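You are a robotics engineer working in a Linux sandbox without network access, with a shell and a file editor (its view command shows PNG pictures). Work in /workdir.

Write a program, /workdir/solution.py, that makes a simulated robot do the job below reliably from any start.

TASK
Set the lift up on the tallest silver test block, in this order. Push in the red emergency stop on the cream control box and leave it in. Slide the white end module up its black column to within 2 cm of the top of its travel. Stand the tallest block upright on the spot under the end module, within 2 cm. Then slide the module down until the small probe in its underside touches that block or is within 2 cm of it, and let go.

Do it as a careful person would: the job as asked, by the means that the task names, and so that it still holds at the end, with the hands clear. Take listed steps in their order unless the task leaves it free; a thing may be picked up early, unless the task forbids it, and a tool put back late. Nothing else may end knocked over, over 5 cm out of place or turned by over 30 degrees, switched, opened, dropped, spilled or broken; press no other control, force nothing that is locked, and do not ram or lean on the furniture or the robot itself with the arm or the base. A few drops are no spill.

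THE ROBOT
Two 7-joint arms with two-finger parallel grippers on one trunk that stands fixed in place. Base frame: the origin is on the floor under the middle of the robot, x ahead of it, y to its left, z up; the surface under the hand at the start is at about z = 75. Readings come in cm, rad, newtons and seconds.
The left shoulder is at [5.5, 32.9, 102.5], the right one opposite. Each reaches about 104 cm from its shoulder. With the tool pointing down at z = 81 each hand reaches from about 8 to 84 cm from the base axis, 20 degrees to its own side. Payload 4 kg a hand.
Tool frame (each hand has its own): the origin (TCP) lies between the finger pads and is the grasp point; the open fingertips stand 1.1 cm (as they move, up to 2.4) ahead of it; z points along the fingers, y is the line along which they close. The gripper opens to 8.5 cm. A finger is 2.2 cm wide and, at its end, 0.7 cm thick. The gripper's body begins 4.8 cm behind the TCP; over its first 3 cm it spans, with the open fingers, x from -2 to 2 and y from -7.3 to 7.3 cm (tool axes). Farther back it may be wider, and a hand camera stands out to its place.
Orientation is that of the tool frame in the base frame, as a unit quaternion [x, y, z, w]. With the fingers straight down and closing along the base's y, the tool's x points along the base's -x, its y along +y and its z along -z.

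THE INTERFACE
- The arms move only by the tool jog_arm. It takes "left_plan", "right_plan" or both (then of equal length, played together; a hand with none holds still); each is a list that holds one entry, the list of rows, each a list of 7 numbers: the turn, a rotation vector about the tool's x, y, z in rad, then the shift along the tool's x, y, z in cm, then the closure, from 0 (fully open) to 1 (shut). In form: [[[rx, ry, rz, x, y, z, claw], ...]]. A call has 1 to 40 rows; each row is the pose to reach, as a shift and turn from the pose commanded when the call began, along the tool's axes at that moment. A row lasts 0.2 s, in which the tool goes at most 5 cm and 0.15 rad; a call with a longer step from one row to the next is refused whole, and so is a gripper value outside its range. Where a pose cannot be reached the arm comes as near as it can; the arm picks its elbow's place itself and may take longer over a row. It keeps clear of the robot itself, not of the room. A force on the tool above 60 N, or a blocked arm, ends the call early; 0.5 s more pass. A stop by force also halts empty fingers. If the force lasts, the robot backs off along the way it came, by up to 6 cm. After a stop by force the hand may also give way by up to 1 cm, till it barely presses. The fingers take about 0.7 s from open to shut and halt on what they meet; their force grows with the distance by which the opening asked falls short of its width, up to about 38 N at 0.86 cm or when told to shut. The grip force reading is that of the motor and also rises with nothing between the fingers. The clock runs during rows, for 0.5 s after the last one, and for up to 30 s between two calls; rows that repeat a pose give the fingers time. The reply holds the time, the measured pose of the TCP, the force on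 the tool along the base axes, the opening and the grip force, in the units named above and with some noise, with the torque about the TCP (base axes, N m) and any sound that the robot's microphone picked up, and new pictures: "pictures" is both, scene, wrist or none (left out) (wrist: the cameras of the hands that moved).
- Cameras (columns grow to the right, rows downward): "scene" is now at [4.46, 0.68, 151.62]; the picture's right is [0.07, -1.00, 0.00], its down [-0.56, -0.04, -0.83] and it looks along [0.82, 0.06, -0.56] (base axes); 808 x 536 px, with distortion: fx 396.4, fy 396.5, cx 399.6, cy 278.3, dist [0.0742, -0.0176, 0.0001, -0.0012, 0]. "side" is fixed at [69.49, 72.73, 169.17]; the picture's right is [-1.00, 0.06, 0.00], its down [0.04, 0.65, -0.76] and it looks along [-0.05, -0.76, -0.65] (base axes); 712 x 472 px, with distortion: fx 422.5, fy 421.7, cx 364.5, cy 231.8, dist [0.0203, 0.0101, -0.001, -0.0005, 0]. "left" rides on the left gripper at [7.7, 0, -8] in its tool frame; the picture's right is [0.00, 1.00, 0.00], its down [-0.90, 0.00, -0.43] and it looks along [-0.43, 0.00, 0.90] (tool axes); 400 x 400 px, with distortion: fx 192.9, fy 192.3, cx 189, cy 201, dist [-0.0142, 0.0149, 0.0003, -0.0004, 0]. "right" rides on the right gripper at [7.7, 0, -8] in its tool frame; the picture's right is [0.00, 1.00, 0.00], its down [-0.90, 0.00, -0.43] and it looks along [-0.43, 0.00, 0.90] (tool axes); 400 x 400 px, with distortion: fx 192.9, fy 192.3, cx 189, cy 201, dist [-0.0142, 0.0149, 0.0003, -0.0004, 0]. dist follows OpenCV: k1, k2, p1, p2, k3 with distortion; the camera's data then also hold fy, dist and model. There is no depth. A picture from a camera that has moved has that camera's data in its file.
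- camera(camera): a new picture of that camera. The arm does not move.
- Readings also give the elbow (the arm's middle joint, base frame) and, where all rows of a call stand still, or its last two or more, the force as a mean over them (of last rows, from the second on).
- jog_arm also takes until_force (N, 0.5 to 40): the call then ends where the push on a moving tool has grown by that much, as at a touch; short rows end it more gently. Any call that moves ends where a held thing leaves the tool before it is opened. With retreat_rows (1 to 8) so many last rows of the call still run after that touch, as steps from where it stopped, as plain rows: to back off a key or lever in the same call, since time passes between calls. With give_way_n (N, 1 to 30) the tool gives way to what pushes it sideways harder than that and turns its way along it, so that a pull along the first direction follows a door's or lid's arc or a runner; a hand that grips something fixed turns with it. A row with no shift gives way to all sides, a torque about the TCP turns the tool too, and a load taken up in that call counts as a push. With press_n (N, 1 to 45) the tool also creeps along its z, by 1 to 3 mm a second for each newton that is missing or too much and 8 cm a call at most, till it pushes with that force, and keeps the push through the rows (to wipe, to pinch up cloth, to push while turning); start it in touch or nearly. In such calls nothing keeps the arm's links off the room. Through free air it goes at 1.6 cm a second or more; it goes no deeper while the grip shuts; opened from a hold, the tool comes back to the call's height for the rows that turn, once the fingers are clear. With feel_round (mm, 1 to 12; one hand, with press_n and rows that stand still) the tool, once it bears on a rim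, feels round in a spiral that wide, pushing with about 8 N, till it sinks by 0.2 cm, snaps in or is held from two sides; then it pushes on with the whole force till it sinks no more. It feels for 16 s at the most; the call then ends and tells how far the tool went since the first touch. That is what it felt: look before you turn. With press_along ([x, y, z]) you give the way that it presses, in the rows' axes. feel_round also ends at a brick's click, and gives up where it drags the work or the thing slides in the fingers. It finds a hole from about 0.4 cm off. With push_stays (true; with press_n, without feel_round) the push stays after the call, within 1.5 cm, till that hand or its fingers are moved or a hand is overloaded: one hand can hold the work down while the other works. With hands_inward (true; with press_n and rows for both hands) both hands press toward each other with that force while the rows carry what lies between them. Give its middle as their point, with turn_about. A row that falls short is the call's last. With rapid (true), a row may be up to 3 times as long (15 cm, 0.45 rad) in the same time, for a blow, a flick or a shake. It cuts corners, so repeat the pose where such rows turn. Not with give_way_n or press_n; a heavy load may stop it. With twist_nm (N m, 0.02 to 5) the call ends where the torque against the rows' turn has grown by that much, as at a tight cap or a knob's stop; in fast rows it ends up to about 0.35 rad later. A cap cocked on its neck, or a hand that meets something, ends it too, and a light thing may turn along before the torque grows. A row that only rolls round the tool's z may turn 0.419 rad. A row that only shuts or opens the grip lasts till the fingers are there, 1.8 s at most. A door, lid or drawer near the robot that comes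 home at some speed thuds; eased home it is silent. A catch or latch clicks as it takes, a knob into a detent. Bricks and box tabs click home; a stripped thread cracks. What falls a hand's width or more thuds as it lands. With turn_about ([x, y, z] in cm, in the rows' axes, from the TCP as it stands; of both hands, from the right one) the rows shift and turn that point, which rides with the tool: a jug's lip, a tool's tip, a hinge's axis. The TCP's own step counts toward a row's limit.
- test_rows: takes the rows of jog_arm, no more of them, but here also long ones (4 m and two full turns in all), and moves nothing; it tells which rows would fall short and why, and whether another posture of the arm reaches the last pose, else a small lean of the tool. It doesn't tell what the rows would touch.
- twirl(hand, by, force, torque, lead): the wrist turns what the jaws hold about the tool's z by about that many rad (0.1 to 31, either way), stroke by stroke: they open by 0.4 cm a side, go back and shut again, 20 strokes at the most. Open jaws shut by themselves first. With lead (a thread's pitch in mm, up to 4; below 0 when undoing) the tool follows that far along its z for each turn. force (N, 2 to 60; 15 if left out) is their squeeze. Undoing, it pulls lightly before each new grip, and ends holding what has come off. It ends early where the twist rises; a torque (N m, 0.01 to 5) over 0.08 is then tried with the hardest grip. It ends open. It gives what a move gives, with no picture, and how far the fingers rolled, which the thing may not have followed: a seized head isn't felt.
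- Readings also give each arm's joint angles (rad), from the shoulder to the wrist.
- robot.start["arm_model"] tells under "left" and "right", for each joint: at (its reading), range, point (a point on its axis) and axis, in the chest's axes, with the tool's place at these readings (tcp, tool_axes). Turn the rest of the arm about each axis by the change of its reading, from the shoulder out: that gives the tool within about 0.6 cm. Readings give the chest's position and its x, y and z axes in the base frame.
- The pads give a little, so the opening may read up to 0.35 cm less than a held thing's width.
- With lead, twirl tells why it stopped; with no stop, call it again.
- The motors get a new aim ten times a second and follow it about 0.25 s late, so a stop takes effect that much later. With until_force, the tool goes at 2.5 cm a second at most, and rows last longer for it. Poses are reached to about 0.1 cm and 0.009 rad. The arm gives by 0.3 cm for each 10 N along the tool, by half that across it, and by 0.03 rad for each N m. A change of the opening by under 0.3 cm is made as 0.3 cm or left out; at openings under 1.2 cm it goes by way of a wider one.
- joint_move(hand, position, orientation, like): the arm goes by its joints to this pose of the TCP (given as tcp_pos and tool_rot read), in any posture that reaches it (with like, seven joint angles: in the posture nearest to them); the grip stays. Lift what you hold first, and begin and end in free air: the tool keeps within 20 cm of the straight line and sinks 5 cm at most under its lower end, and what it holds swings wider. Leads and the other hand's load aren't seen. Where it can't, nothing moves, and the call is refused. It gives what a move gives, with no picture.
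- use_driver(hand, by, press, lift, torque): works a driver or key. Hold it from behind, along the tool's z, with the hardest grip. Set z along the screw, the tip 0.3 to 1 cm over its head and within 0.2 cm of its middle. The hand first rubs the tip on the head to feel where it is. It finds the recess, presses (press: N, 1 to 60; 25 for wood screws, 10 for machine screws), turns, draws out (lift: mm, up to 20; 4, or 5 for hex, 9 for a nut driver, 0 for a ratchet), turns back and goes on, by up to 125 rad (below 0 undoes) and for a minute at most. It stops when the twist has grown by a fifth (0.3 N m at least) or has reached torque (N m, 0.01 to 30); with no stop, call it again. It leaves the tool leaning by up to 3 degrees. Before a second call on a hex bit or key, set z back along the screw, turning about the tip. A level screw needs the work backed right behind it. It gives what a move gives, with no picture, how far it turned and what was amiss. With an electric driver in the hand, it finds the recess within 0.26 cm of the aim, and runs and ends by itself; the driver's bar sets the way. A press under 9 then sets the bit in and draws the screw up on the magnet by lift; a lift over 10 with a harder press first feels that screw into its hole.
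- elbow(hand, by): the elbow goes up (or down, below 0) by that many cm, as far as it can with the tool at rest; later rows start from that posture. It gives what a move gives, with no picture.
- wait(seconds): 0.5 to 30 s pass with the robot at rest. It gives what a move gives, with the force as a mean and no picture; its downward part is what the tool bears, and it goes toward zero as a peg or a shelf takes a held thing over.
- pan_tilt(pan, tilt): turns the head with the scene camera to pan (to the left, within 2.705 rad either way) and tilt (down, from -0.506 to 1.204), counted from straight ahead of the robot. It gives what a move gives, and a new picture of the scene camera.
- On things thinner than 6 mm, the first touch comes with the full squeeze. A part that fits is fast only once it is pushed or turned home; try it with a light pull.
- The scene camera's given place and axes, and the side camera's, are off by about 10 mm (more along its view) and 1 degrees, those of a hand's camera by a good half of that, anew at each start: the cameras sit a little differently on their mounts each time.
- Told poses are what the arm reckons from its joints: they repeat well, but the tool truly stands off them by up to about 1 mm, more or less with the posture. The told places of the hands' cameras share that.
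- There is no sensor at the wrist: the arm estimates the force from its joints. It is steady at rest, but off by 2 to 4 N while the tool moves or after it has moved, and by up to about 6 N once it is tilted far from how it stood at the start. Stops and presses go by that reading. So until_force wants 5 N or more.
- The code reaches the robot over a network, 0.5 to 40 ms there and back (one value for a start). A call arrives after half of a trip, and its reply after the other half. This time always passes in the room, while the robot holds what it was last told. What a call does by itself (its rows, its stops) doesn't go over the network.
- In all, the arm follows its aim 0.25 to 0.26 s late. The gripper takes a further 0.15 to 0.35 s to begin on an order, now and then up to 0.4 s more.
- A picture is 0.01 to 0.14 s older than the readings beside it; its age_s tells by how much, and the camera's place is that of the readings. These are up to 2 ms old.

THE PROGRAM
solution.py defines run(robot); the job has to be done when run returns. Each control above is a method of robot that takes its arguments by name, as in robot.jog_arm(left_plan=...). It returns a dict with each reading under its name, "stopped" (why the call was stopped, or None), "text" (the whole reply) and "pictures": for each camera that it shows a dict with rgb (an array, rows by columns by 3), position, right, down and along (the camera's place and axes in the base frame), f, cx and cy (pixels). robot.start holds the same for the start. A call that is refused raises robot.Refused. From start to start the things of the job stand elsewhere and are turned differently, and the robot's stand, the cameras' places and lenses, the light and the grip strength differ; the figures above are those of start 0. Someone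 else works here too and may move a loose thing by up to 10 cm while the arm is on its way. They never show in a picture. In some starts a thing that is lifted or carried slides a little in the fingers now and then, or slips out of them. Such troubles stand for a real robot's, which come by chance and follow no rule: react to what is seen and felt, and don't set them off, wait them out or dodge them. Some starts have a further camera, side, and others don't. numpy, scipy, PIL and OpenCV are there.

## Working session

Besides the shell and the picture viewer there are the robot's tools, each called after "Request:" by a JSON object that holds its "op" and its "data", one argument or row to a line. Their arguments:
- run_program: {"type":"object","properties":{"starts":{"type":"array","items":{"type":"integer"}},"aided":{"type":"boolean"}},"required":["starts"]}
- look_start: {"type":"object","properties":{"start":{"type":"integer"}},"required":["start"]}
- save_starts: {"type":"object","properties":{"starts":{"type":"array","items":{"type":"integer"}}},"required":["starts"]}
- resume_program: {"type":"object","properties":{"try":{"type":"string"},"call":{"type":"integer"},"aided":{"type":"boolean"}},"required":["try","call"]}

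Start 0 reads:
t: 0.0
left_tcp_pos: [37.34, 33.58, 112.92]
left_tool_rot: [0.0, 1.0, 0.0, 0.0]
left_ft_force: [0.0, 0.0, 0.0]
left_ft_torque: [0.0, 0.0, 0.0]
left_gripper_width: 8.52
left_grip_force: 0.0
left_joint angles: [-1.854, -0.236, -1.475, 1.567, -0.234, 1.595, -2.766]
left_elbow: [7.82, 22.69, 143.19]
right_tcp_pos: [37.37, -33.56, 112.92]
right_tool_rot: [0.0, 1.0, 0.0, 0.0]
right_ft_force: [0.0, 0.0, 0.0]
right_ft_torque: [0.0, 0.0, 0.0]
right_gripper_width: 8.52
right_grip_force: 0.2
right_joint angles: [1.82, -0.483, 1.223, 1.621, 0.456, 1.684, 2.56]
right_elbow: [11.61, -51.21, 140.01]
chest position: [0.02, -0.02, 102.49]
chest axes: [[1.0, 0.0, 0.0], [0.0, 1.0, 0.0], [0.0, 0.0, 1.0]]
head pan, tilt: [0.068, 0.599]
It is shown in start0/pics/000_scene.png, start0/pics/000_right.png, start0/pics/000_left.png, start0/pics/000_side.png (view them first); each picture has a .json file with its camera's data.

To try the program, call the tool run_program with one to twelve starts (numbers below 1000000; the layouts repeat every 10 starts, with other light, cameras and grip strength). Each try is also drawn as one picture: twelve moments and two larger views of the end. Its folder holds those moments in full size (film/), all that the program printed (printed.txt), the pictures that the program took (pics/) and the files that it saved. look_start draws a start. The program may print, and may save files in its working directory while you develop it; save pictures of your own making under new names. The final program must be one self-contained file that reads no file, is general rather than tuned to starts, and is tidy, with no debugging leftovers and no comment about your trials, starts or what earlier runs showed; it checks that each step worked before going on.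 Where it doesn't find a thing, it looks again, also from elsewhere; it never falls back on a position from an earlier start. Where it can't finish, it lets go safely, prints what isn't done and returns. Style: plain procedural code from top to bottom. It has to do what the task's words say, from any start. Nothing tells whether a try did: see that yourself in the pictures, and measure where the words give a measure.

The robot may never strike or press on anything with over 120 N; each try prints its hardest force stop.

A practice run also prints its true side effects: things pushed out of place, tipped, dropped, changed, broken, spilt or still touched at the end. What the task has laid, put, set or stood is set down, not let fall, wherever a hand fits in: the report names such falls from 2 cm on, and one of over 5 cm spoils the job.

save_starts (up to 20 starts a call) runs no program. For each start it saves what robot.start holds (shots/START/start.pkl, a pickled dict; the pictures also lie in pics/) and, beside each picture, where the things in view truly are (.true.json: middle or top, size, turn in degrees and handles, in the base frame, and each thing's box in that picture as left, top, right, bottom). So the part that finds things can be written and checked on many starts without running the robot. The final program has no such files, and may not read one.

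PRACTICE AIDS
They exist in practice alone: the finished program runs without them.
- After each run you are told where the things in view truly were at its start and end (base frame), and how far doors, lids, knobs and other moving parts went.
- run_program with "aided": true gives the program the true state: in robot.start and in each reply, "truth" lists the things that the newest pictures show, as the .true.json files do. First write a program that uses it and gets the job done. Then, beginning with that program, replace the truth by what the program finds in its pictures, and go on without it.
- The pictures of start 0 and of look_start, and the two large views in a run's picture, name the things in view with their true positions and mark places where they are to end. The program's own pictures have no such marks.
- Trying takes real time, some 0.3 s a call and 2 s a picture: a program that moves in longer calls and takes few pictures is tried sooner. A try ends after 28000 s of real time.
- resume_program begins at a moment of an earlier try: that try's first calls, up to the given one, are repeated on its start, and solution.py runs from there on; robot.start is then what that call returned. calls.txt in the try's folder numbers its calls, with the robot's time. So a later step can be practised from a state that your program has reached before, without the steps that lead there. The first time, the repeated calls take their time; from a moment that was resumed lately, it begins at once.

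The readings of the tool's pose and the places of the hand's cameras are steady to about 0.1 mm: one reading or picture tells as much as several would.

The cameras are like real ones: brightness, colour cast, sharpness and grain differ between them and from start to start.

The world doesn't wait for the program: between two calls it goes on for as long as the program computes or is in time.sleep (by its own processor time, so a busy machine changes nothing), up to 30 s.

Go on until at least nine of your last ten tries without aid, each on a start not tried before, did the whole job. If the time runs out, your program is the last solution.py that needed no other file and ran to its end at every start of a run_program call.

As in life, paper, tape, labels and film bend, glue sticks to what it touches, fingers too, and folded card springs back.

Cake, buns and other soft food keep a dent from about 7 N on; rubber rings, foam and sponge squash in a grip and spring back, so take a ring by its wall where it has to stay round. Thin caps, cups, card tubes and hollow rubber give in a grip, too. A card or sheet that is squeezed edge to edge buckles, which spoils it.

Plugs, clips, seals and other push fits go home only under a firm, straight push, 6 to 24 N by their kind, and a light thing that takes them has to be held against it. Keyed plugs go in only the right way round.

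```bash
cd /workdir; ls -laR . | head -50; cat start0/pics/*.json; nproc; python3 -V
```

```text
.:
total 16
drwxr-xr-x  4 agent agent 4096 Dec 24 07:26 .
drwxr-xr-x 22 root  root  4096 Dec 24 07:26 ..
drwxr-xr-x  2 agent agent 4096 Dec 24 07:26 pics
drwxr-xr-x  3 agent agent 4096 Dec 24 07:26 start0

./pics:
total 8
drwxr-xr-x 2 agent agent 4096 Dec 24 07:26 .
drwxr-xr-x 4 agent agent 4096 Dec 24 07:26 ..

./start0:
total 12
drwxr-xr-x 3 agent agent 4096 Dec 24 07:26 .
drwxr-xr-x 4 agent agent 4096 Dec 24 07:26 ..
drwxr-xr-x 2 agent agent 4096 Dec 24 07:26 pics

./start0/pics:
total 1564
drwxr-xr-x 2 agent agent   4096 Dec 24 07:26 .
drwxr-xr-x 3 agent agent   4096 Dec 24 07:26 ..
-rw-r--r-- 1 agent agent    271 Jan  1  1970 000_left.json
-rw-r--r-- 1 agent agent 223535 Jan  1  1970 000_left.png
-rw-r--r-- 1 agent agent    273 Jan  1  1970 000_right.json
-rw-r--r-- 1 agent agent 198891 Jan  1  1970 000_right.png
-rw-r--r-- 1 agent agent    272 Jan  1  1970 000_scene.json
-rw-r--r-- 1 agent agent 636814 Jan  1  1970 000_scene.png
-rw-r--r-- 1 agent agent    274 Jan  1  1970 000_side.json
-rw-r--r-- 1 agent agent 508186 Jan  1  1970 000_side.png
{"position": [29.59, 33.6, 120.95], "right": [-0.0017, 1.0, -0.0014], "down": [0.9024, 0.0021, 0.431], "along": [0.431, -0.0006, -0.9024], "f": 192.9, "cx": 189.0, "cy": 201.0, "fy": 192.3, "dist": [-0.0142, 0.0149, 0.0003, -0.0004, 0], "model": "radial", "age_s": 0.044}{"position": [29.71, -33.6, 120.88], "right": [0.0001, 1.0, -0.0019], "down": [0.9021, 0.0006, 0.4316], "along": [0.4316, -0.0018, -0.9021], "f": 192.9, "cx": 189.0, "cy": 201.0, "fy": 192.3, "dist": [-0.0142, 0.0149, 0.0003, -0.0004, 0], "model": "radial", "age_s": 0.053}{"position": [4.46, 0.68, 151.62], "right": [0.0672, -0.9977, 0.0], "down": [-0.5626, -0.0379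, -0.8259], "along": [0.824, 0.0555, -0.5639], "f": 396.4, "cx": 399.6, "cy": 278.3, "fy": 396.5, "dist": [0.0742, -0.0176, 0.0001, -0.0012, 0], "model": "radial", "age_s": 0.029}{"position": [69.49, 72.73, 169.17], "right": [-0.9981, 0.0614, 0.0], "down": [0.0397, 0.6455, -0.7627], "along": [-0.0468, -0.7613, -0.6468], "f": 422.5, "cx": 364.5, "cy": 231.8, "fy": 421.7, "dist": [0.0203, 0.0101, -0.001, -0.0005, 0], "model": "radial", "age_s": 0.098}2
Python 3.13.15
```

View /workdir/start0/pics/000_scene.png

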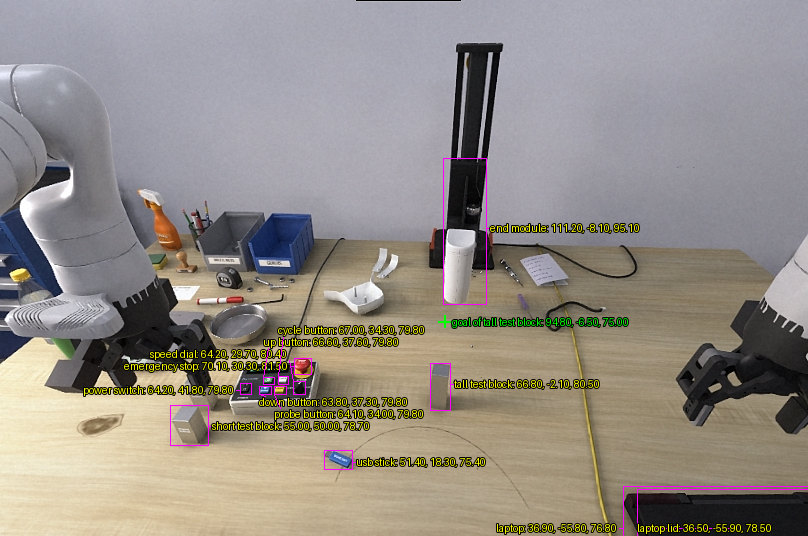

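View /workdir/start0/pics/000_side.png

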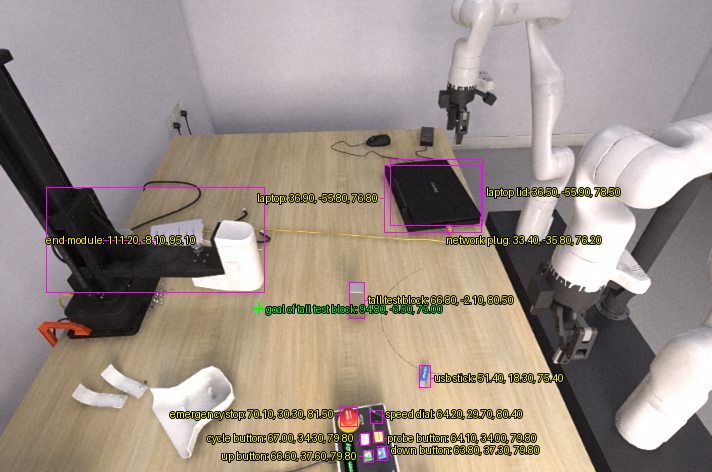

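View /workdir/start0/pics/000_left.png

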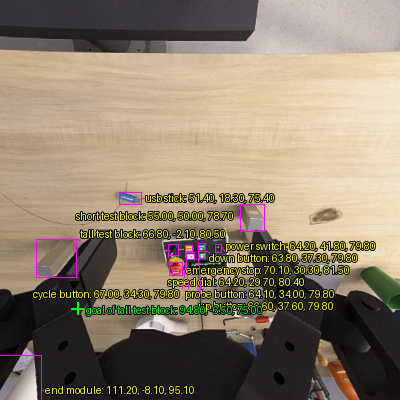

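View /workdir/start0/pics/000_right.png

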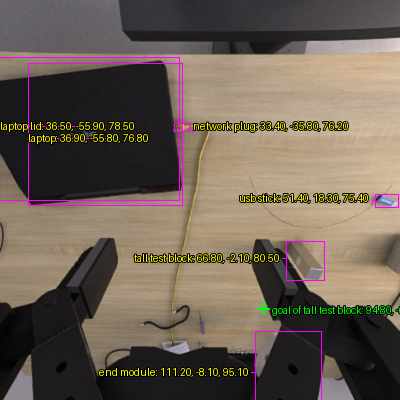

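Request:
{"op": "save_starts", "data": {
  "starts": [0,1,2,3,4,5,6,7,8,9,10,11,12,13,14,15,16,17,18,19]
}}

```text
shots/0: start.pkl, pics/000_scene.true.json, pics/000_right.true.json, pics/000_left.true.json, pics/000_side.true.json
shots/1: start.pkl, pics/000_scene.true.json, pics/000_right.true.json, pics/000_left.true.json, pics/000_side.true.json
shots/2: start.pkl, pics/000_scene.true.json, pics/000_right.true.json, pics/000_left.true.json, pics/000_side.true.json
shots/3: start.pkl, pics/000_scene.true.json, pics/000_right.true.json, pics/000_left.true.json, pics/000_side.true.json
shots/4: start.pkl, pics/000_scene.true.json, pics/000_right.true.json, pics/000_left.true.json, pics/000_side.true.json
shots/5: start.pkl, pics/000_scene.true.json, pics/000_right.true.json, pics/000_left.true.json, pics/000_side.true.json
shots/6: start.pkl, pics/000_scene.true.json, pics/000_right.true.json, pics/000_left.true.json, pics/000_side.true.json
shots/7: start.pkl, pics/000_scene.true.json, pics/000_right.true.json, pics/000_left.true.json, pics/000_side.true.json
shots/8: start.pkl, pics/000_scene.true.json, pics/000_right.true.json, pics/000_left.true.json, pics/000_side.true.json
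shots/9: start.pkl, pics/000_scene.true.json, pics/000_right.true.json, pics/000_left.true.json, pics/000_side.true.json
shots/10: start.pkl, pics/000_scene.true.json, pics/000_right.true.json, pics/000_left.true.json, pics/000_side.true.json
shots/11: start.pkl, pics/000_scene.true.json, pics/000_right.true.json, pics/000_left.true.json, pics/000_side.true.json
shots/12: start.pkl, pics/000_scene.true.json, pics/000_right.true.json, pics/000_left.true.json, pics/000_side.true.json
shots/13: start.pkl, pics/000_scene.true.json, pics/000_right.true.json, pics/000_left.true.json, pics/000_side.true.json
shots/14: start.pkl, pics/000_scene.true.json, pics/000_right.true.json, pics/000_left.true.json, pics/000_side.true.json
shots/15: start.pkl, pics/000_scene.true.json, pics/000_right.true.json, pics/000_left.true.json, pics/000_side.true.json
shots/16: start.pkl, pics/000_scene.true.json, pics/000_right.true.json, pics/000_left.true.json, pics/000_side.true.json
shots/17: start.pkl, pics/000_scene.true.json, pics/000_right.true.json, pics/000_left.true.json, pics/000_side.true.json
shots/18: start.pkl, pics/000_scene.true.json, pics/000_right.true.json, pics/000_left.true.json, pics/000_side.true.json
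shots/19: start.pkl, pics/000_scene.true.json, pics/000_right.true.json, pics/000_left.true.json, pics/000_side.true.json
```

```bash
cd /workdir; ls shots/0 shots/0/pics; cat shots/0/pics/000_scene.true.json; echo; python3 -c "
import pickle
s=pickle.load(open('shots/0/start.pkl','rb'))
for k,v in s.items():
    if k=='pictures':
        for c,p in v.items():
            print(c,{a:(b if a!='rgb' else b.shape) for a,b in p.items()})
    else: print(k,repr(v))
"; pip list 2>/dev/null
```

```text
shots/0:
pics
start.pkl

shots/0/pics:
000_left.json
000_left.png
000_left.true.json
000_right.json
000_right.png
000_right.true.json
000_scene.json
000_scene.png
000_scene.true.json
000_side.json
000_side.png
000_side.true.json
{"time_s": 0.0, "things": [{"name": "emergency stop", "centre": [70.1, 30.3, 81.5], "handles": [[70.1, 30.3, 82.2]], "moves": "slides", "axis": [0.0, 0.0, -1.0], "now": 0.0, "shut_open": [0.0, 0.7], "box": [294, 358, 311, 374]}, {"name": "end module", "centre": [111.2, -8.1, 95.1], "handles": [[94.8, -6.5, 95.5]], "moves": "slides", "axis": [0.0, 0.0, 1.0], "now": 2.0, "shut_open": [0.0, 28.0], "box": [443, 158, 486, 304]}, {"name": "tall test block", "centre": [66.8, -2.1, 80.5], "size": [3.6, 3.6, 11.0], "yaw": -7.0, "tilt": 0, "foot_top_z": [75.0, 86.0], "box": [430, 363, 450, 410]}, {"name": "spot under the end module", "top": [94.8, -6.5, 75.0], "size": [6.0, 6.0], "yaw": -90.0}, {"name": "network plug", "centre": [33.4, -35.8, 76.2], "size": [1.4, 1.1, 4.4], "yaw": -174.0, "tilt": 90, "foot_top_z": [75.7, 76.8]}, {"name": "laptop lid", "centre": [36.5, -55.9, 78.5], "handles": [[24.2, -57.3, 78.5]], "moves": "turns", "axis": [-0.11, 0.99, 0.0], "pivot": [48.7, -54.5, 78.1], "now": -0.0, "shut_open": [-1.0, 135.0], "box": [637, 489, 832, 567]}, {"name":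 "short test block", "centre": [55.0, 50.0, 78.7], "size": [3.6, 3.6, 7.5], "yaw": -93.0, "tilt": 0, "foot_top_z": [75.0, 82.5], "box": [170, 405, 208, 445]}, {"name": "speed dial", "centre": [64.2, 29.7, 80.4], "handles": [[64.2, 29.7, 81.0]], "moves": "turns", "axis": [0.0, 0.0, -1.0], "pivot": [64.2, 29.7, 79.6], "now": 70.0, "shut_open": [0.0, 70.0], "box": [293, 381, 305, 394]}, {"name": "down button", "centre": [63.8, 37.3, 79.8], "handles": [[63.8, 37.3, 80.3]], "moves": "slides", "axis": [0.0, 0.0, -1.0], "now": -0.0, "shut_open": [0.0, 0.3], "box": [259, 386, 271, 394]}, {"name": "probe button", "centre": [64.1, 34.0, 79.8], "handles": [[64.1, 34.0, 80.3]], "moves": "slides", "axis": [0.0, 0.0, -1.0], "now": -0.0, "shut_open": [0.0, 0.3], "box": [274, 386, 286, 394]}, {"name": "laptop", "centre": [36.9, -55.8, 76.8], "size": [38.6, 26.2, 3.6], "yaw": -84.0, "tilt": 0, "foot_top_z": [75.0, 78.5], "box": [623, 486, 832, 567]}, {"name": "usb stick", "centre": [51.4, 18.3, 75.4], "size": [1.8, 0.8, 5.6], "yaw": -20.0, "tilt": 90, "foot_top_z": [75.0, 75.8], "box": [324, 450, 352, 469]}, {"name": "power switch", "centre": [64.2, 41.8, 79.8], "handles": [[64.4, 41.9, 80.2]], "moves": "turns", "axis": [-0.1, 0.99, 0.0], "pivot": [64.2, 41.8, 79.6], "now": 20.0, "shut_open": [0.0, 20.0], "box": [240, 383, 251, 394]}, {"name": "up button", "centre": [66.6, 37.6, 79.8], "handles": [[66.6, 37.6, 80.3]], "moves": "slides", "axis": [0.0, 0.0, -1.0], "now": -0.0, "shut_open": [0.0, 0.3], "box": [263, 377, 274, 384]}, {"name": "cycle button", "centre": [67.0, 34.3, 79.8], "handles": [[67.0, 34.3, 80.3]], "moves": "slides", "axis": [0.0, 0.0, -1.0], "now": -0.0, "shut_open": [0.0, 0.3], "box": [278, 376, 288, 384]}]}
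stopped None
text 't: 0.0\nleft_tcp_pos: [37.34, 33.58, 112.92]\nleft_tool_rot: [0.0, 1.0, 0.0, 0.0]\nleft_ft_force: [0.0, 0.0, 0.0]\nleft_ft_torque: [0.0, 0.0, 0.0]\nleft_gripper_width: 8.52\nleft_grip_force: 0.0\nleft_joint angles: [-1.854, -0.236, -1.475, 1.567, -0.234, 1.595, -2.766]\nleft_elbow: [7.82, 22.69, 143.19]\nright_tcp_pos: [37.37, -33.56, 112.92]\nright_tool_rot: [0.0, 1.0, 0.0, 0.0]\nright_ft_force: [0.0, 0.0, 0.0]\nright_ft_torque: [0.0, 0.0, 0.0]\nright_gripper_width: 8.52\nright_grip_force: 0.2\nright_joint angles: [1.82, -0.483, 1.223, 1.621, 0.456, 1.684, 2.56]\nright_elbow: [11.61, -51.21, 140.01]\nchest position: [0.02, -0.02, 102.49]\nchest axes: [[1.0, 0.0, 0.0], [0.0, 1.0, 0.0], [0.0, 0.0, 1.0]]\nhead pan, tilt: [0.068, 0.599]'
t 0.0
left_tcp_pos [37.34, 33.58, 112.92]
left_tool_rot [0.0, 1.0, 0.0, 0.0]
left_ft_force [0.0, 0.0, 0.0]
left_ft_torque [0.0, 0.0, 0.0]
left_gripper_width 8.52
left_grip_force 0.0
left_joint angles [-1.854, -0.236, -1.475, 1.567, -0.234, 1.595, -2.766]
left_elbow [7.82, 22.69, 143.19]
right_tcp_pos [37.37, -33.56, 112.92]
right_tool_rot [0.0, 1.0, 0.0, 0.0]
right_ft_force [0.0, 0.0, 0.0]
right_ft_torque [0.0, 0.0, 0.0]
right_gripper_width 8.52
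right_grip_force 0.2
right_joint angles [1.82, -0.483, 1.223, 1.621, 0.456, 1.684, 2.56]
right_elbow [11.61, -51.21, 140.01]
chest position [0.02, -0.02, 102.49]
chest axes [[1.0, 0.0, 0.0], [0.0, 1.0, 0.0], [0.0, 0.0, 1.0]]
head pan, tilt [0.068, 0.599]
scene {'position': array([  4.46,   0.68, 151.62]), 'right': array([ 0.0672, -0.9977,  0.    ]), 'down': array([-0.5626, -0.0379, -0.8259]), 'along': array([ 0.824 ,  0.0555, -0.5639]), 'f': 396.4, 'cx': 399.6, 'cy': 278.3, 'fy': 396.5, 'dist': array([ 0.0742, -0.0176,  0.0001, -0.0012,  0.    ]), 'model': 'radial', 'age_s': 0.029, 'rgb': (536, 808, 3)}
right {'position': array([ 29.71, -33.6 , 120.88]), 'right': array([ 1.0e-04,  1.0e+00, -1.9e-03]), 'down': array([9.021e-01, 6.000e-04, 4.316e-01]), 'along': array([ 0.4316, -0.0018, -0.9021]), 'f': 192.9, 'cx': 189.0, 'cy': 201.0, 'fy': 192.3, 'dist': array([-0.0142,  0.0149,  0.0003, -0.0004,  0.    ]), 'model': 'radial', 'age_s': 0.053, 'rgb': (400, 400, 3)}
left {'position': array([ 29.59,  33.6 , 120.95]), 'right': array([-0.0017,  1.    , -0.0014]), 'down': array([0.9024, 0.0021, 0.431 ]), 'along': array([ 4.310e-01, -6.000e-04, -9.024e-01]), 'f': 192.9, 'cx': 189.0, 'cy': 201.0, 'fy': 192.3, 'dist': array([-0.0142,  0.0149,  0.0003, -0.0004,  0.    ]), 'model': 'radial', 'age_s': 0.044, 'rgb': (400, 400, 3)}
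side {'position': array([ 69.49,  72.73, 169.17]), 'right': array([-0.9981,  0.0614,  0.    ]), 'down': array([ 0.0397,  0.6455, -0.7627]), 'along': array([-0.0468, -0.7613, -0.6468]), 'f': 422.5, 'cx': 364.5, 'cy': 231.8, 'fy': 421.7, 'dist': array([ 0.0203,  0.0101, -0.001 , -0.0005,  0.    ]), 'model': 'radial', 'age_s': 0.098, 'rgb': (472, 712, 3)}
arm_model {'left': {'at': [-1.85354, -0.23597, -1.47498, 1.568, -0.2344, 1.59541, -2.76704], 'range': [[-3.05433, 3.05433], [-2.19911, 2.19911], [-3.05433, 3.05433], [0.03491, 2.53073], [-3.05433, 3.05433], [-2.04204, 2.04204], [-3.05433, 3.05433]], 'point': [[6.0, 33.0, -12.84], [5.48, 32.85, 0.0], [6.24, 27.95, 20.46], [7.85, 22.65, 40.76], [27.46, 29.72, 41.14], [37.32, 33.58, 41.4], [37.33, 33.57, 24.66]], 'axis': [[0.0, 0.0, -1.0], [-0.9603, -0.279, 0.0], [0.0652, -0.2244, 0.9723], [-0.3619, 0.9027, 0.2326], [0.9301, 0.3665, 0.0251], [-0.3666, 0.9304, 0.0004], [0.0002, 0.0005, -1.0]], 'slides': [False, False, False, False, False, False, False], 'tcp': [37.34, 33.58, 10.45], 'tool_axes': [[-1.0, -0.0009, -0.0002], [-0.0009, 1.0, 0.0005], [0.0002, 0.0005, -1.0]]}, 'right': {'at': [1.81968, -0.48293, 1.224, 1.62071, 0.45553, 1.68389, 2.55987], 'range': [[-3.05433, 3.05433], [-2.19911, 2.19911], [-3.05433, 3.05433], [0.03491, 2.53073], [-3.05433, 3.05433], [-2.04204, 2.04204], [-3.05433, 3.05433]], 'point': [[6.0, -33.0, -12.84], [6.52, -32.87, 0.0], [9.55, -42.18, 18.63], [11.61, -51.19, 37.54], [28.58, -39.36, 40.18], [37.37, -33.57, 41.38], [37.37, -33.56, 24.64]], 'axis': [[0.0, 0.0, 1.0], [-0.9692, -0.2464, 0.0], [-0.1144, 0.4501, -0.8856], [-0.5346, 0.7235, 0.4368], [-0.8306, -0.5453, -0.1134], [-0.5488, 0.836, -0.0004], [-0.0006, 0.0, 1.0]], 'slides': [False, False, False, False, False, False, False], 'tcp': [37.38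, -33.56, 10.43], 'tool_axes': [[-1.0, 0.0008, -0.0006], [0.0008, 1.0, 0.0], [0.0006, 0.0, -1.0]]}}
```

```bash
cd /workdir; python3 -c "
import json,glob,pickle
for i in range(20):
    s=pickle.load(open(f'shots/{i}/start.pkl','rb'))
    T={}
    for f in glob.glob(f'shots/{i}/pics/*.true.json'):
        for t in json.load(open(f))['things']: T[t['name']]=t
    print(i,list(s['pictures']),s['left_tcp_pos'],s['right_tcp_pos'],s['chest position'],s['head pan, tilt'], s['pictures']['scene']['f'], s['pictures']['left']['f'])
    for n,t in T.items():
        if 'block' in n: print('    ',n,t['centre'],t['size'],t['yaw'],t['tilt'])
        elif n in('emergency stop','end module'): print('    ',n,t['centre'],t['handles'],t['now'],t['shut_open'])
        elif 'spot' in n: print('    ',n,t['top'],t['yaw'])
    print('    ',[n for n in T if not('block' in n or 'button' in n or n in('emergency stop','end module','speed dial','power switch') or 'spot' in n)])
"; python3 -c "
import numpy,scipy,cv2,PIL;print(numpy.__version__,scipy.__version__,cv2.__version__,PIL.__version__)
import matplotlib"
```

```text
0 ['scene', 'right', 'left', 'side'] [37.34, 33.58, 112.92] [37.37, -33.56, 112.92] [0.02, -0.02, 102.49] [0.068, 0.599] 396.4 192.9
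     emergency stop [70.1, 30.3, 81.5] [[70.1, 30.3, 82.2]] 0.0 [0.0, 0.7]
     end module [111.2, -8.1, 95.1] [[94.8, -6.5, 95.5]] 2.0 [0.0, 28.0]
     tall test block [66.8, -2.1, 80.5] [3.6, 3.6, 11.0] -7.0 0
     spot under the end module [94.8, -6.5, 75.0] -90.0
     short test block [55.0, 50.0, 78.7] [3.6, 3.6, 7.5] -93.0 0
     ['network plug', 'laptop lid', 'laptop', 'usb stick']
1 ['scene', 'right', 'left', 'side'] [37.35, 33.64, 112.91] [37.38, -33.53, 112.89] [0.01, 0.01, 102.48] [0.227, 0.75] 361.7 192.9
     emergency stop [70.1, 25.3, 81.5] [[70.1, 25.3, 82.2]] 0.0 [0.0, 0.7]
     end module [111.2, -13.1, 95.1] [[94.8, -11.5, 95.5]] 2.0 [0.0, 28.0]
     tall test block [63.4, -10.6, 80.5] [3.6, 3.6, 11.0] -5.0 0
     spot under the end module [94.8, -11.5, 75.0] -90.0
     short test block [55.0, 45.0, 78.7] [3.6, 3.6, 7.5] -93.0 0
     middle test block [63.0, 46.5, 79.5] [3.6, 3.6, 9.0] -88.0 0
     ['network plug tab', 'network plug', 'laptop lid', 'usb stick']
2 ['scene', 'right', 'left', 'side'] [37.37, 33.58, 112.97] [37.36, -33.52, 112.94] [0.01, -0.01, 102.45] [0.197, 0.67] 347.5 192.9
     emergency stop [70.1, 25.3, 81.5] [[70.1, 25.3, 82.2]] 0.0 [0.0, 0.7]
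     end module [111.2, -13.1, 95.1] [[94.8, -11.5, 95.5]] 2.0 [0.0, 28.0]
     tall test block [52.2, 5.2, 80.5] [3.6, 3.6, 11.0] -3.0 0
     spot under the end module [94.8, -11.5, 75.0] -90.0
     short test block [55.0, 45.0, 78.7] [3.6, 3.6, 7.5] -93.0 0
     middle test block [63.0, 46.5, 79.5] [3.6, 3.6, 9.0] -88.0 0
     ['network plug tab', 'network plug', 'laptop lid', 'usb stick']
3 ['scene', 'right', 'left', 'side'] [37.36, 33.56, 112.95] [37.41, -33.49, 112.96] [-0.02, 0.0, 102.47] [0.138, 0.616] 394.7 192.9
     emergency stop [70.1, 25.3, 81.5] [[70.1, 25.3, 82.2]] 0.0 [0.0, 0.7]
     end module [111.2, -13.1, 95.1] [[94.8, -11.5, 95.5]] 2.0 [0.0, 28.0]
     tall test block [65.6, -12.4, 80.5] [3.6, 3.6, 11.0] -134.0 0
     spot under the end module [94.8, -11.5, 75.0] -90.0
     short test block [55.0, 45.0, 78.7] [3.6, 3.6, 7.5] -93.0 0
     middle test block [63.0, 46.5, 79.5] [3.6, 3.6, 9.0] -88.0 0
     ['network plug', 'laptop lid']
4 ['scene', 'right', 'left', 'side'] [37.43, 33.46, 112.9] [37.35, -33.58, 112.92] [-0.0, -0.01, 102.47] [0.033, 0.684] 351.4 192.9
     emergency stop [70.1, 20.3, 81.5] [[70.1, 20.3, 82.2]] 0.0 [0.0, 0.7]
     end module [111.2, -18.1, 95.1] [[94.8, -16.5, 95.5]] 2.0 [0.0, 28.0]
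     tall test block [51.2, -14.3, 80.5] [3.6, 3.6, 11.0] -123.0 0
     spot under the end module [94.8, -16.5, 75.0] -90.0
     short test block [55.0, 40.0, 78.7] [3.6, 3.6, 7.5] -93.0 0
     middle test block [63.0, 41.5, 79.5] [3.6, 3.6, 9.0] -88.0 0
     ['network plug tab', 'network plug']
5 ['scene', 'right', 'left', 'side'] [37.34, 33.52, 112.92] [37.34, -33.54, 112.93] [0.02, 0.01, 102.48] [0.18, 0.693] 377.0 192.9
     emergency stop [70.1, 30.3, 81.5] [[70.1, 30.3, 82.2]] 0.0 [0.0, 0.7]
     end module [111.2, -8.1, 95.1] [[94.8, -6.5, 95.5]] 2.0 [0.0, 28.0]
     tall test block [64.1, 8.5, 80.5] [3.6, 3.6, 11.0] -170.0 0
     spot under the end module [94.8, -6.5, 75.0] -90.0
     short test block [55.0, 50.0, 78.7] [3.6, 3.6, 7.5] -93.0 0
     ['network plug tab', 'network plug', 'laptop lid', 'laptop', 'usb stick']
6 ['scene', 'right', 'left', 'side'] [37.32, 33.51, 112.89] [37.37, -33.6, 113.0] [0.0, 0.01, 102.49] [0.262, 0.583] 369.5 192.9
     emergency stop [70.1, 20.3, 81.5] [[70.1, 20.3, 82.2]] 0.0 [0.0, 0.7]
     end module [111.2, -18.1, 95.1] [[94.8, -16.5, 95.5]] 2.0 [0.0, 28.0]
     tall test block [64.8, -5.0, 80.5] [3.6, 3.6, 11.0] -36.0 0
     spot under the end module [94.8, -16.5, 75.0] -90.0
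     short test block [55.0, 40.0, 78.7] [3.6, 3.6, 7.5] -93.0 0
     middle test block [63.0, 41.5, 79.5] [3.6, 3.6, 9.0] -88.0 0
     ['network plug']
7 ['scene', 'right', 'left', 'side'] [37.27, 33.51, 112.89] [37.36, -33.52, 112.91] [-0.01, 0.0, 102.48] [-0.124, 0.656] 382.0 192.9
     emergency stop [70.1, 30.3, 81.5] [[70.1, 30.3, 82.2]] 0.0 [0.0, 0.7]
     end module [111.2, -8.1, 95.1] [[94.8, -6.5, 95.5]] 2.0 [0.0, 28.0]
     tall test block [64.2, -5.2, 80.5] [3.6, 3.6, 11.0] -72.0 0
     spot under the end module [94.8, -6.5, 75.0] -90.0
     short test block [55.0, 50.0, 78.7] [3.6, 3.6, 7.5] -93.0 0
     ['network plug tab', 'network plug', 'laptop lid', 'laptop', 'usb stick']
8 ['scene', 'right', 'left', 'side'] [37.37, 33.61, 112.98] [37.4, -33.57, 112.9] [0.0, -0.01, 102.47] [-0.22, 0.714] 361.4 192.9
     emergency stop [70.1, 20.3, 81.5] [[70.1, 20.3, 82.2]] 0.0 [0.0, 0.7]
     end module [111.2, -18.1, 95.1] [[94.8, -16.5, 95.5]] 2.0 [0.0, 28.0]
     tall test block [51.2, 0.8, 80.5] [3.6, 3.6, 11.0] 95.0 0
     spot under the end module [94.8, -16.5, 75.0] -90.0
     short test block [55.0, 40.0, 78.7] [3.6, 3.6, 7.5] -93.0 0
     middle test block [63.0, 41.5, 79.5] [3.6, 3.6, 9.0] -88.0 0
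     ['network plug']
9 ['scene', 'right', 'left', 'side'] [37.36, 33.57, 112.94] [37.43, -33.51, 112.93] [-0.02, -0.0, 102.48] [-0.108, 0.656] 401.0 192.9
     emergency stop [70.1, 25.3, 81.5] [[70.1, 25.3, 82.2]] 0.0 [0.0, 0.7]
     end module [111.2, -13.1, 95.1] [[94.8, -11.5, 95.5]] 2.0 [0.0, 28.0]
     tall test block [62.5, -2.4, 80.5] [3.6, 3.6, 11.0] 180.0 0
     spot under the end module [94.8, -11.5, 75.0] -90.0
     short test block [55.0, 45.0, 78.7] [3.6, 3.6, 7.5] -93.0 0
     middle test block [63.0, 46.5, 79.5] [3.6, 3.6, 9.0] -88.0 0
     ['network plug tab', 'network plug', 'laptop lid']
10 ['scene', 'right', 'left', 'side'] [37.37, 33.52, 112.95] [37.37, -33.53, 112.93] [0.01, -0.0, 102.47] [0.246, 0.675] 384.6 192.9
     emergency stop [70.1, 30.3, 81.5] [[70.1, 30.3, 82.2]] 0.0 [0.0, 0.7]
     end module [111.2, -8.1, 95.1] [[94.8, -6.5, 95.5]] 2.0 [0.0, 28.0]
     tall test block [66.8, -2.1, 80.5] [3.6, 3.6, 11.0] -7.0 0
     spot under the end module [94.8, -6.5, 75.0] -90.0
     short test block [55.0, 50.0, 78.7] [3.6, 3.6, 7.5] -93.0 0
     ['network plug', 'laptop lid', 'laptop', 'usb stick']
11 ['scene', 'right', 'left', 'side'] [37.38, 33.52, 112.94] [37.35, -33.53, 112.95] [-0.01, -0.01, 102.48] [-0.148, 0.597] 350.9 192.9
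     emergency stop [70.1, 25.3, 81.5] [[70.1, 25.3, 82.2]] 0.0 [0.0, 0.7]
     end module [111.2, -13.1, 95.1] [[94.8, -11.5, 95.5]] 2.0 [0.0, 28.0]
     tall test block [63.4, -10.6, 80.5] [3.6, 3.6, 11.0] -5.0 0
     spot under the end module [94.8, -11.5, 75.0] -90.0
     short test block [55.0, 45.0, 78.7] [3.6, 3.6, 7.5] -93.0 0
     middle test block [63.0, 46.5, 79.5] [3.6, 3.6, 9.0] -88.0 0
     ['network plug tab', 'network plug', 'laptop lid', 'usb stick']
12 ['scene', 'right', 'left', 'side'] [37.34, 33.54, 112.88] [37.37, -33.56, 112.93] [0.0, 0.0, 102.47] [0.042, 0.698] 324.6 192.9
     emergency stop [70.1, 25.3, 81.5] [[70.1, 25.3, 82.2]] 0.0 [0.0, 0.7]
     end module [111.2, -13.1, 95.1] [[94.8, -11.5, 95.5]] 2.0 [0.0, 28.0]
     tall test block [52.2, 5.2, 80.5] [3.6, 3.6, 11.0] -3.0 0
     spot under the end module [94.8, -11.5, 75.0] -90.0
     short test block [55.0, 45.0, 78.7] [3.6, 3.6, 7.5] -93.0 0
     middle test block [63.0, 46.5, 79.5] [3.6, 3.6, 9.0] -88.0 0
     ['network plug tab', 'network plug', 'laptop lid', 'usb stick']
13 ['scene', 'right', 'left', 'side'] [37.37, 33.55, 112.92] [37.39, -33.51, 112.93] [-0.01, -0.0, 102.49] [0.222, 0.696] 316.2 192.9
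     emergency stop [70.1, 25.3, 81.5] [[70.1, 25.3, 82.2]] 0.0 [0.0, 0.7]
     end module [111.2, -13.1, 95.1] [[94.8, -11.5, 95.5]] 2.0 [0.0, 28.0]
     tall test block [65.6, -12.4, 80.5] [3.6, 3.6, 11.0] -134.0 0
     spot under the end module [94.8, -11.5, 75.0] -90.0
     short test block [55.0, 45.0, 78.7] [3.6, 3.6, 7.5] -93.0 0
     middle test block [63.0, 46.5, 79.5] [3.6, 3.6, 9.0] -88.0 0
     ['network plug tab', 'network plug', 'laptop lid']
14 ['scene', 'right', 'left', 'side'] [37.39, 33.49, 112.95] [37.33, -33.56, 112.91] [-0.01, 0.01, 102.46] [0.005, 0.717] 424.6 192.9
     emergency stop [70.1, 20.3, 81.5] [[70.1, 20.3, 82.2]] 0.0 [0.0, 0.7]
     end module [111.2, -18.1, 95.1] [[94.8, -16.5, 95.5]] 2.0 [0.0, 28.0]
     tall test block [51.2, -14.3, 80.5] [3.6, 3.6, 11.0] -123.0 0
     spot under the end module [94.8, -16.5, 75.0] -90.0
     short test block [55.0, 40.0, 78.7] [3.6, 3.6, 7.5] -93.0 0
     middle test block [63.0, 41.5, 79.5] [3.6, 3.6, 9.0] -88.0 0
     ['network plug tab', 'network plug']
15 ['scene', 'right', 'left', 'side'] [37.39, 33.53, 112.94] [37.39, -33.53, 112.94] [-0.0, -0.01, 102.49] [0.241, 0.675] 311.1 192.9
     emergency stop [70.1, 30.3, 81.5] [[70.1, 30.3, 82.2]] 0.0 [0.0, 0.7]
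     end module [111.2, -8.1, 95.1] [[94.8, -6.5, 95.5]] 2.0 [0.0, 28.0]
     tall test block [64.1, 8.5, 80.5] [3.6, 3.6, 11.0] -170.0 0
     spot under the end module [94.8, -6.5, 75.0] -90.0
     short test block [55.0, 50.0, 78.7] [3.6, 3.6, 7.5] -93.0 0
     ['network plug tab', 'network plug', 'laptop lid', 'laptop', 'usb stick']
16 ['scene', 'right', 'left', 'side'] [37.35, 33.47, 112.95] [37.41, -33.55, 112.93] [0.02, -0.0, 102.48] [-0.059, 0.663] 348.9 192.9
     emergency stop [70.1, 20.3, 81.5] [[70.1, 20.3, 82.2]] 0.0 [0.0, 0.7]
     end module [111.2, -18.1, 95.1] [[94.8, -16.5, 95.5]] 2.0 [0.0, 28.0]
     tall test block [64.8, -5.0, 80.5] [3.6, 3.6, 11.0] -36.0 0
     spot under the end module [94.8, -16.5, 75.0] -90.0
     short test block [55.0, 40.0, 78.7] [3.6, 3.6, 7.5] -93.0 0
     middle test block [63.0, 41.5, 79.5] [3.6, 3.6, 9.0] -88.0 0
     ['network plug tab', 'network plug']
17 ['scene', 'right', 'left', 'side'] [37.34, 33.56, 112.93] [37.38, -33.57, 112.89] [0.01, -0.0, 102.48] [-0.089, 0.614] 359.9 192.9
     emergency stop [70.1, 30.3, 81.5] [[70.1, 30.3, 82.2]] 0.0 [0.0, 0.7]
     end module [111.2, -8.1, 95.1] [[94.8, -6.5, 95.5]] 2.0 [0.0, 28.0]
     tall test block [64.2, -5.2, 80.5] [3.6, 3.6, 11.0] -72.0 0
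     spot under the end module [94.8, -6.5, 75.0] -90.0
     short test block [55.0, 50.0, 78.7] [3.6, 3.6, 7.5] -93.0 0
     ['network plug tab', 'network plug', 'laptop lid', 'laptop', 'usb stick']
18 ['scene', 'right', 'left', 'side'] [37.32, 33.53, 112.89] [37.38, -33.58, 112.94] [-0.01, 0.01, 102.47] [-0.009, 0.628] 362.6 192.9
     emergency stop [70.1, 20.3, 81.5] [[70.1, 20.3, 82.2]] 0.0 [0.0, 0.7]
     end module [111.2, -18.1, 95.1] [[94.8, -16.5, 95.5]] 2.0 [0.0, 28.0]
     tall test block [51.2, 0.8, 80.5] [3.6, 3.6, 11.0] 95.0 0
     spot under the end module [94.8, -16.5, 75.0] -90.0
     short test block [55.0, 40.0, 78.7] [3.6, 3.6, 7.5] -93.0 0
     middle test block [63.0, 41.5, 79.5] [3.6, 3.6, 9.0] -88.0 0
     ['network plug tab', 'network plug']
19 ['scene', 'right', 'left', 'side'] [37.39, 33.51, 112.95] [37.38, -33.53, 112.93] [0.0, 0.01, 102.48] [-0.155, 0.658] 313.8 192.9
     emergency stop [70.1, 25.3, 81.5] [[70.1, 25.3, 82.2]] 0.0 [0.0, 0.7]
     end module [111.2, -13.1, 95.1] [[94.8, -11.5, 95.5]] 2.0 [0.0, 28.0]
     tall test block [62.5, -2.4, 80.5] [3.6, 3.6, 11.0] 180.0 0
     spot under the end module [94.8, -11.5, 75.0] -90.0
     short test block [55.0, 45.0, 78.7] [3.6, 3.6, 7.5] -93.0 0
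     middle test block [63.0, 46.5, 79.5] [3.6, 3.6, 9.0] -88.0 0
     ['network plug', 'laptop lid', 'usb stick']
2.3.5 1.16.1 4.12.0 12.3.0Traceback (most recent call last):
  File "<string>", line 3, in <module>
    import matplotlib
ModuleNotFoundError: No module named 'matplotlib'
```

```bash
cd /workdir; mkdir -p v; python3 -c "
from PIL import Image
a=Image.open('shots/0/pics/000_scene.png'); b=Image.open('shots/0/pics/000_side.png')
a.resize((1616,1072),Image.LANCZOS).save('v/a.png')
b.resize((1424,944),Image.LANCZOS).save('v/b.png')
ims=[Image.open(f'shots/{i}/pics/000_scene.png') for i in range(1,10)]
print([i.size for i in ims])
M=Image.new('RGB',(606*3,402*3))
for k,i in enumerate(ims): M.paste(i.resize((606,402),Image.LANCZOS),(606*(k%3),402*(k//3)))
M.save('v/m.png')
"
```

```text
[(808, 536), (808, 536), (808, 536), (808, 536), (808, 536), (808, 536), (808, 536), (808, 536), (808, 536)]
```

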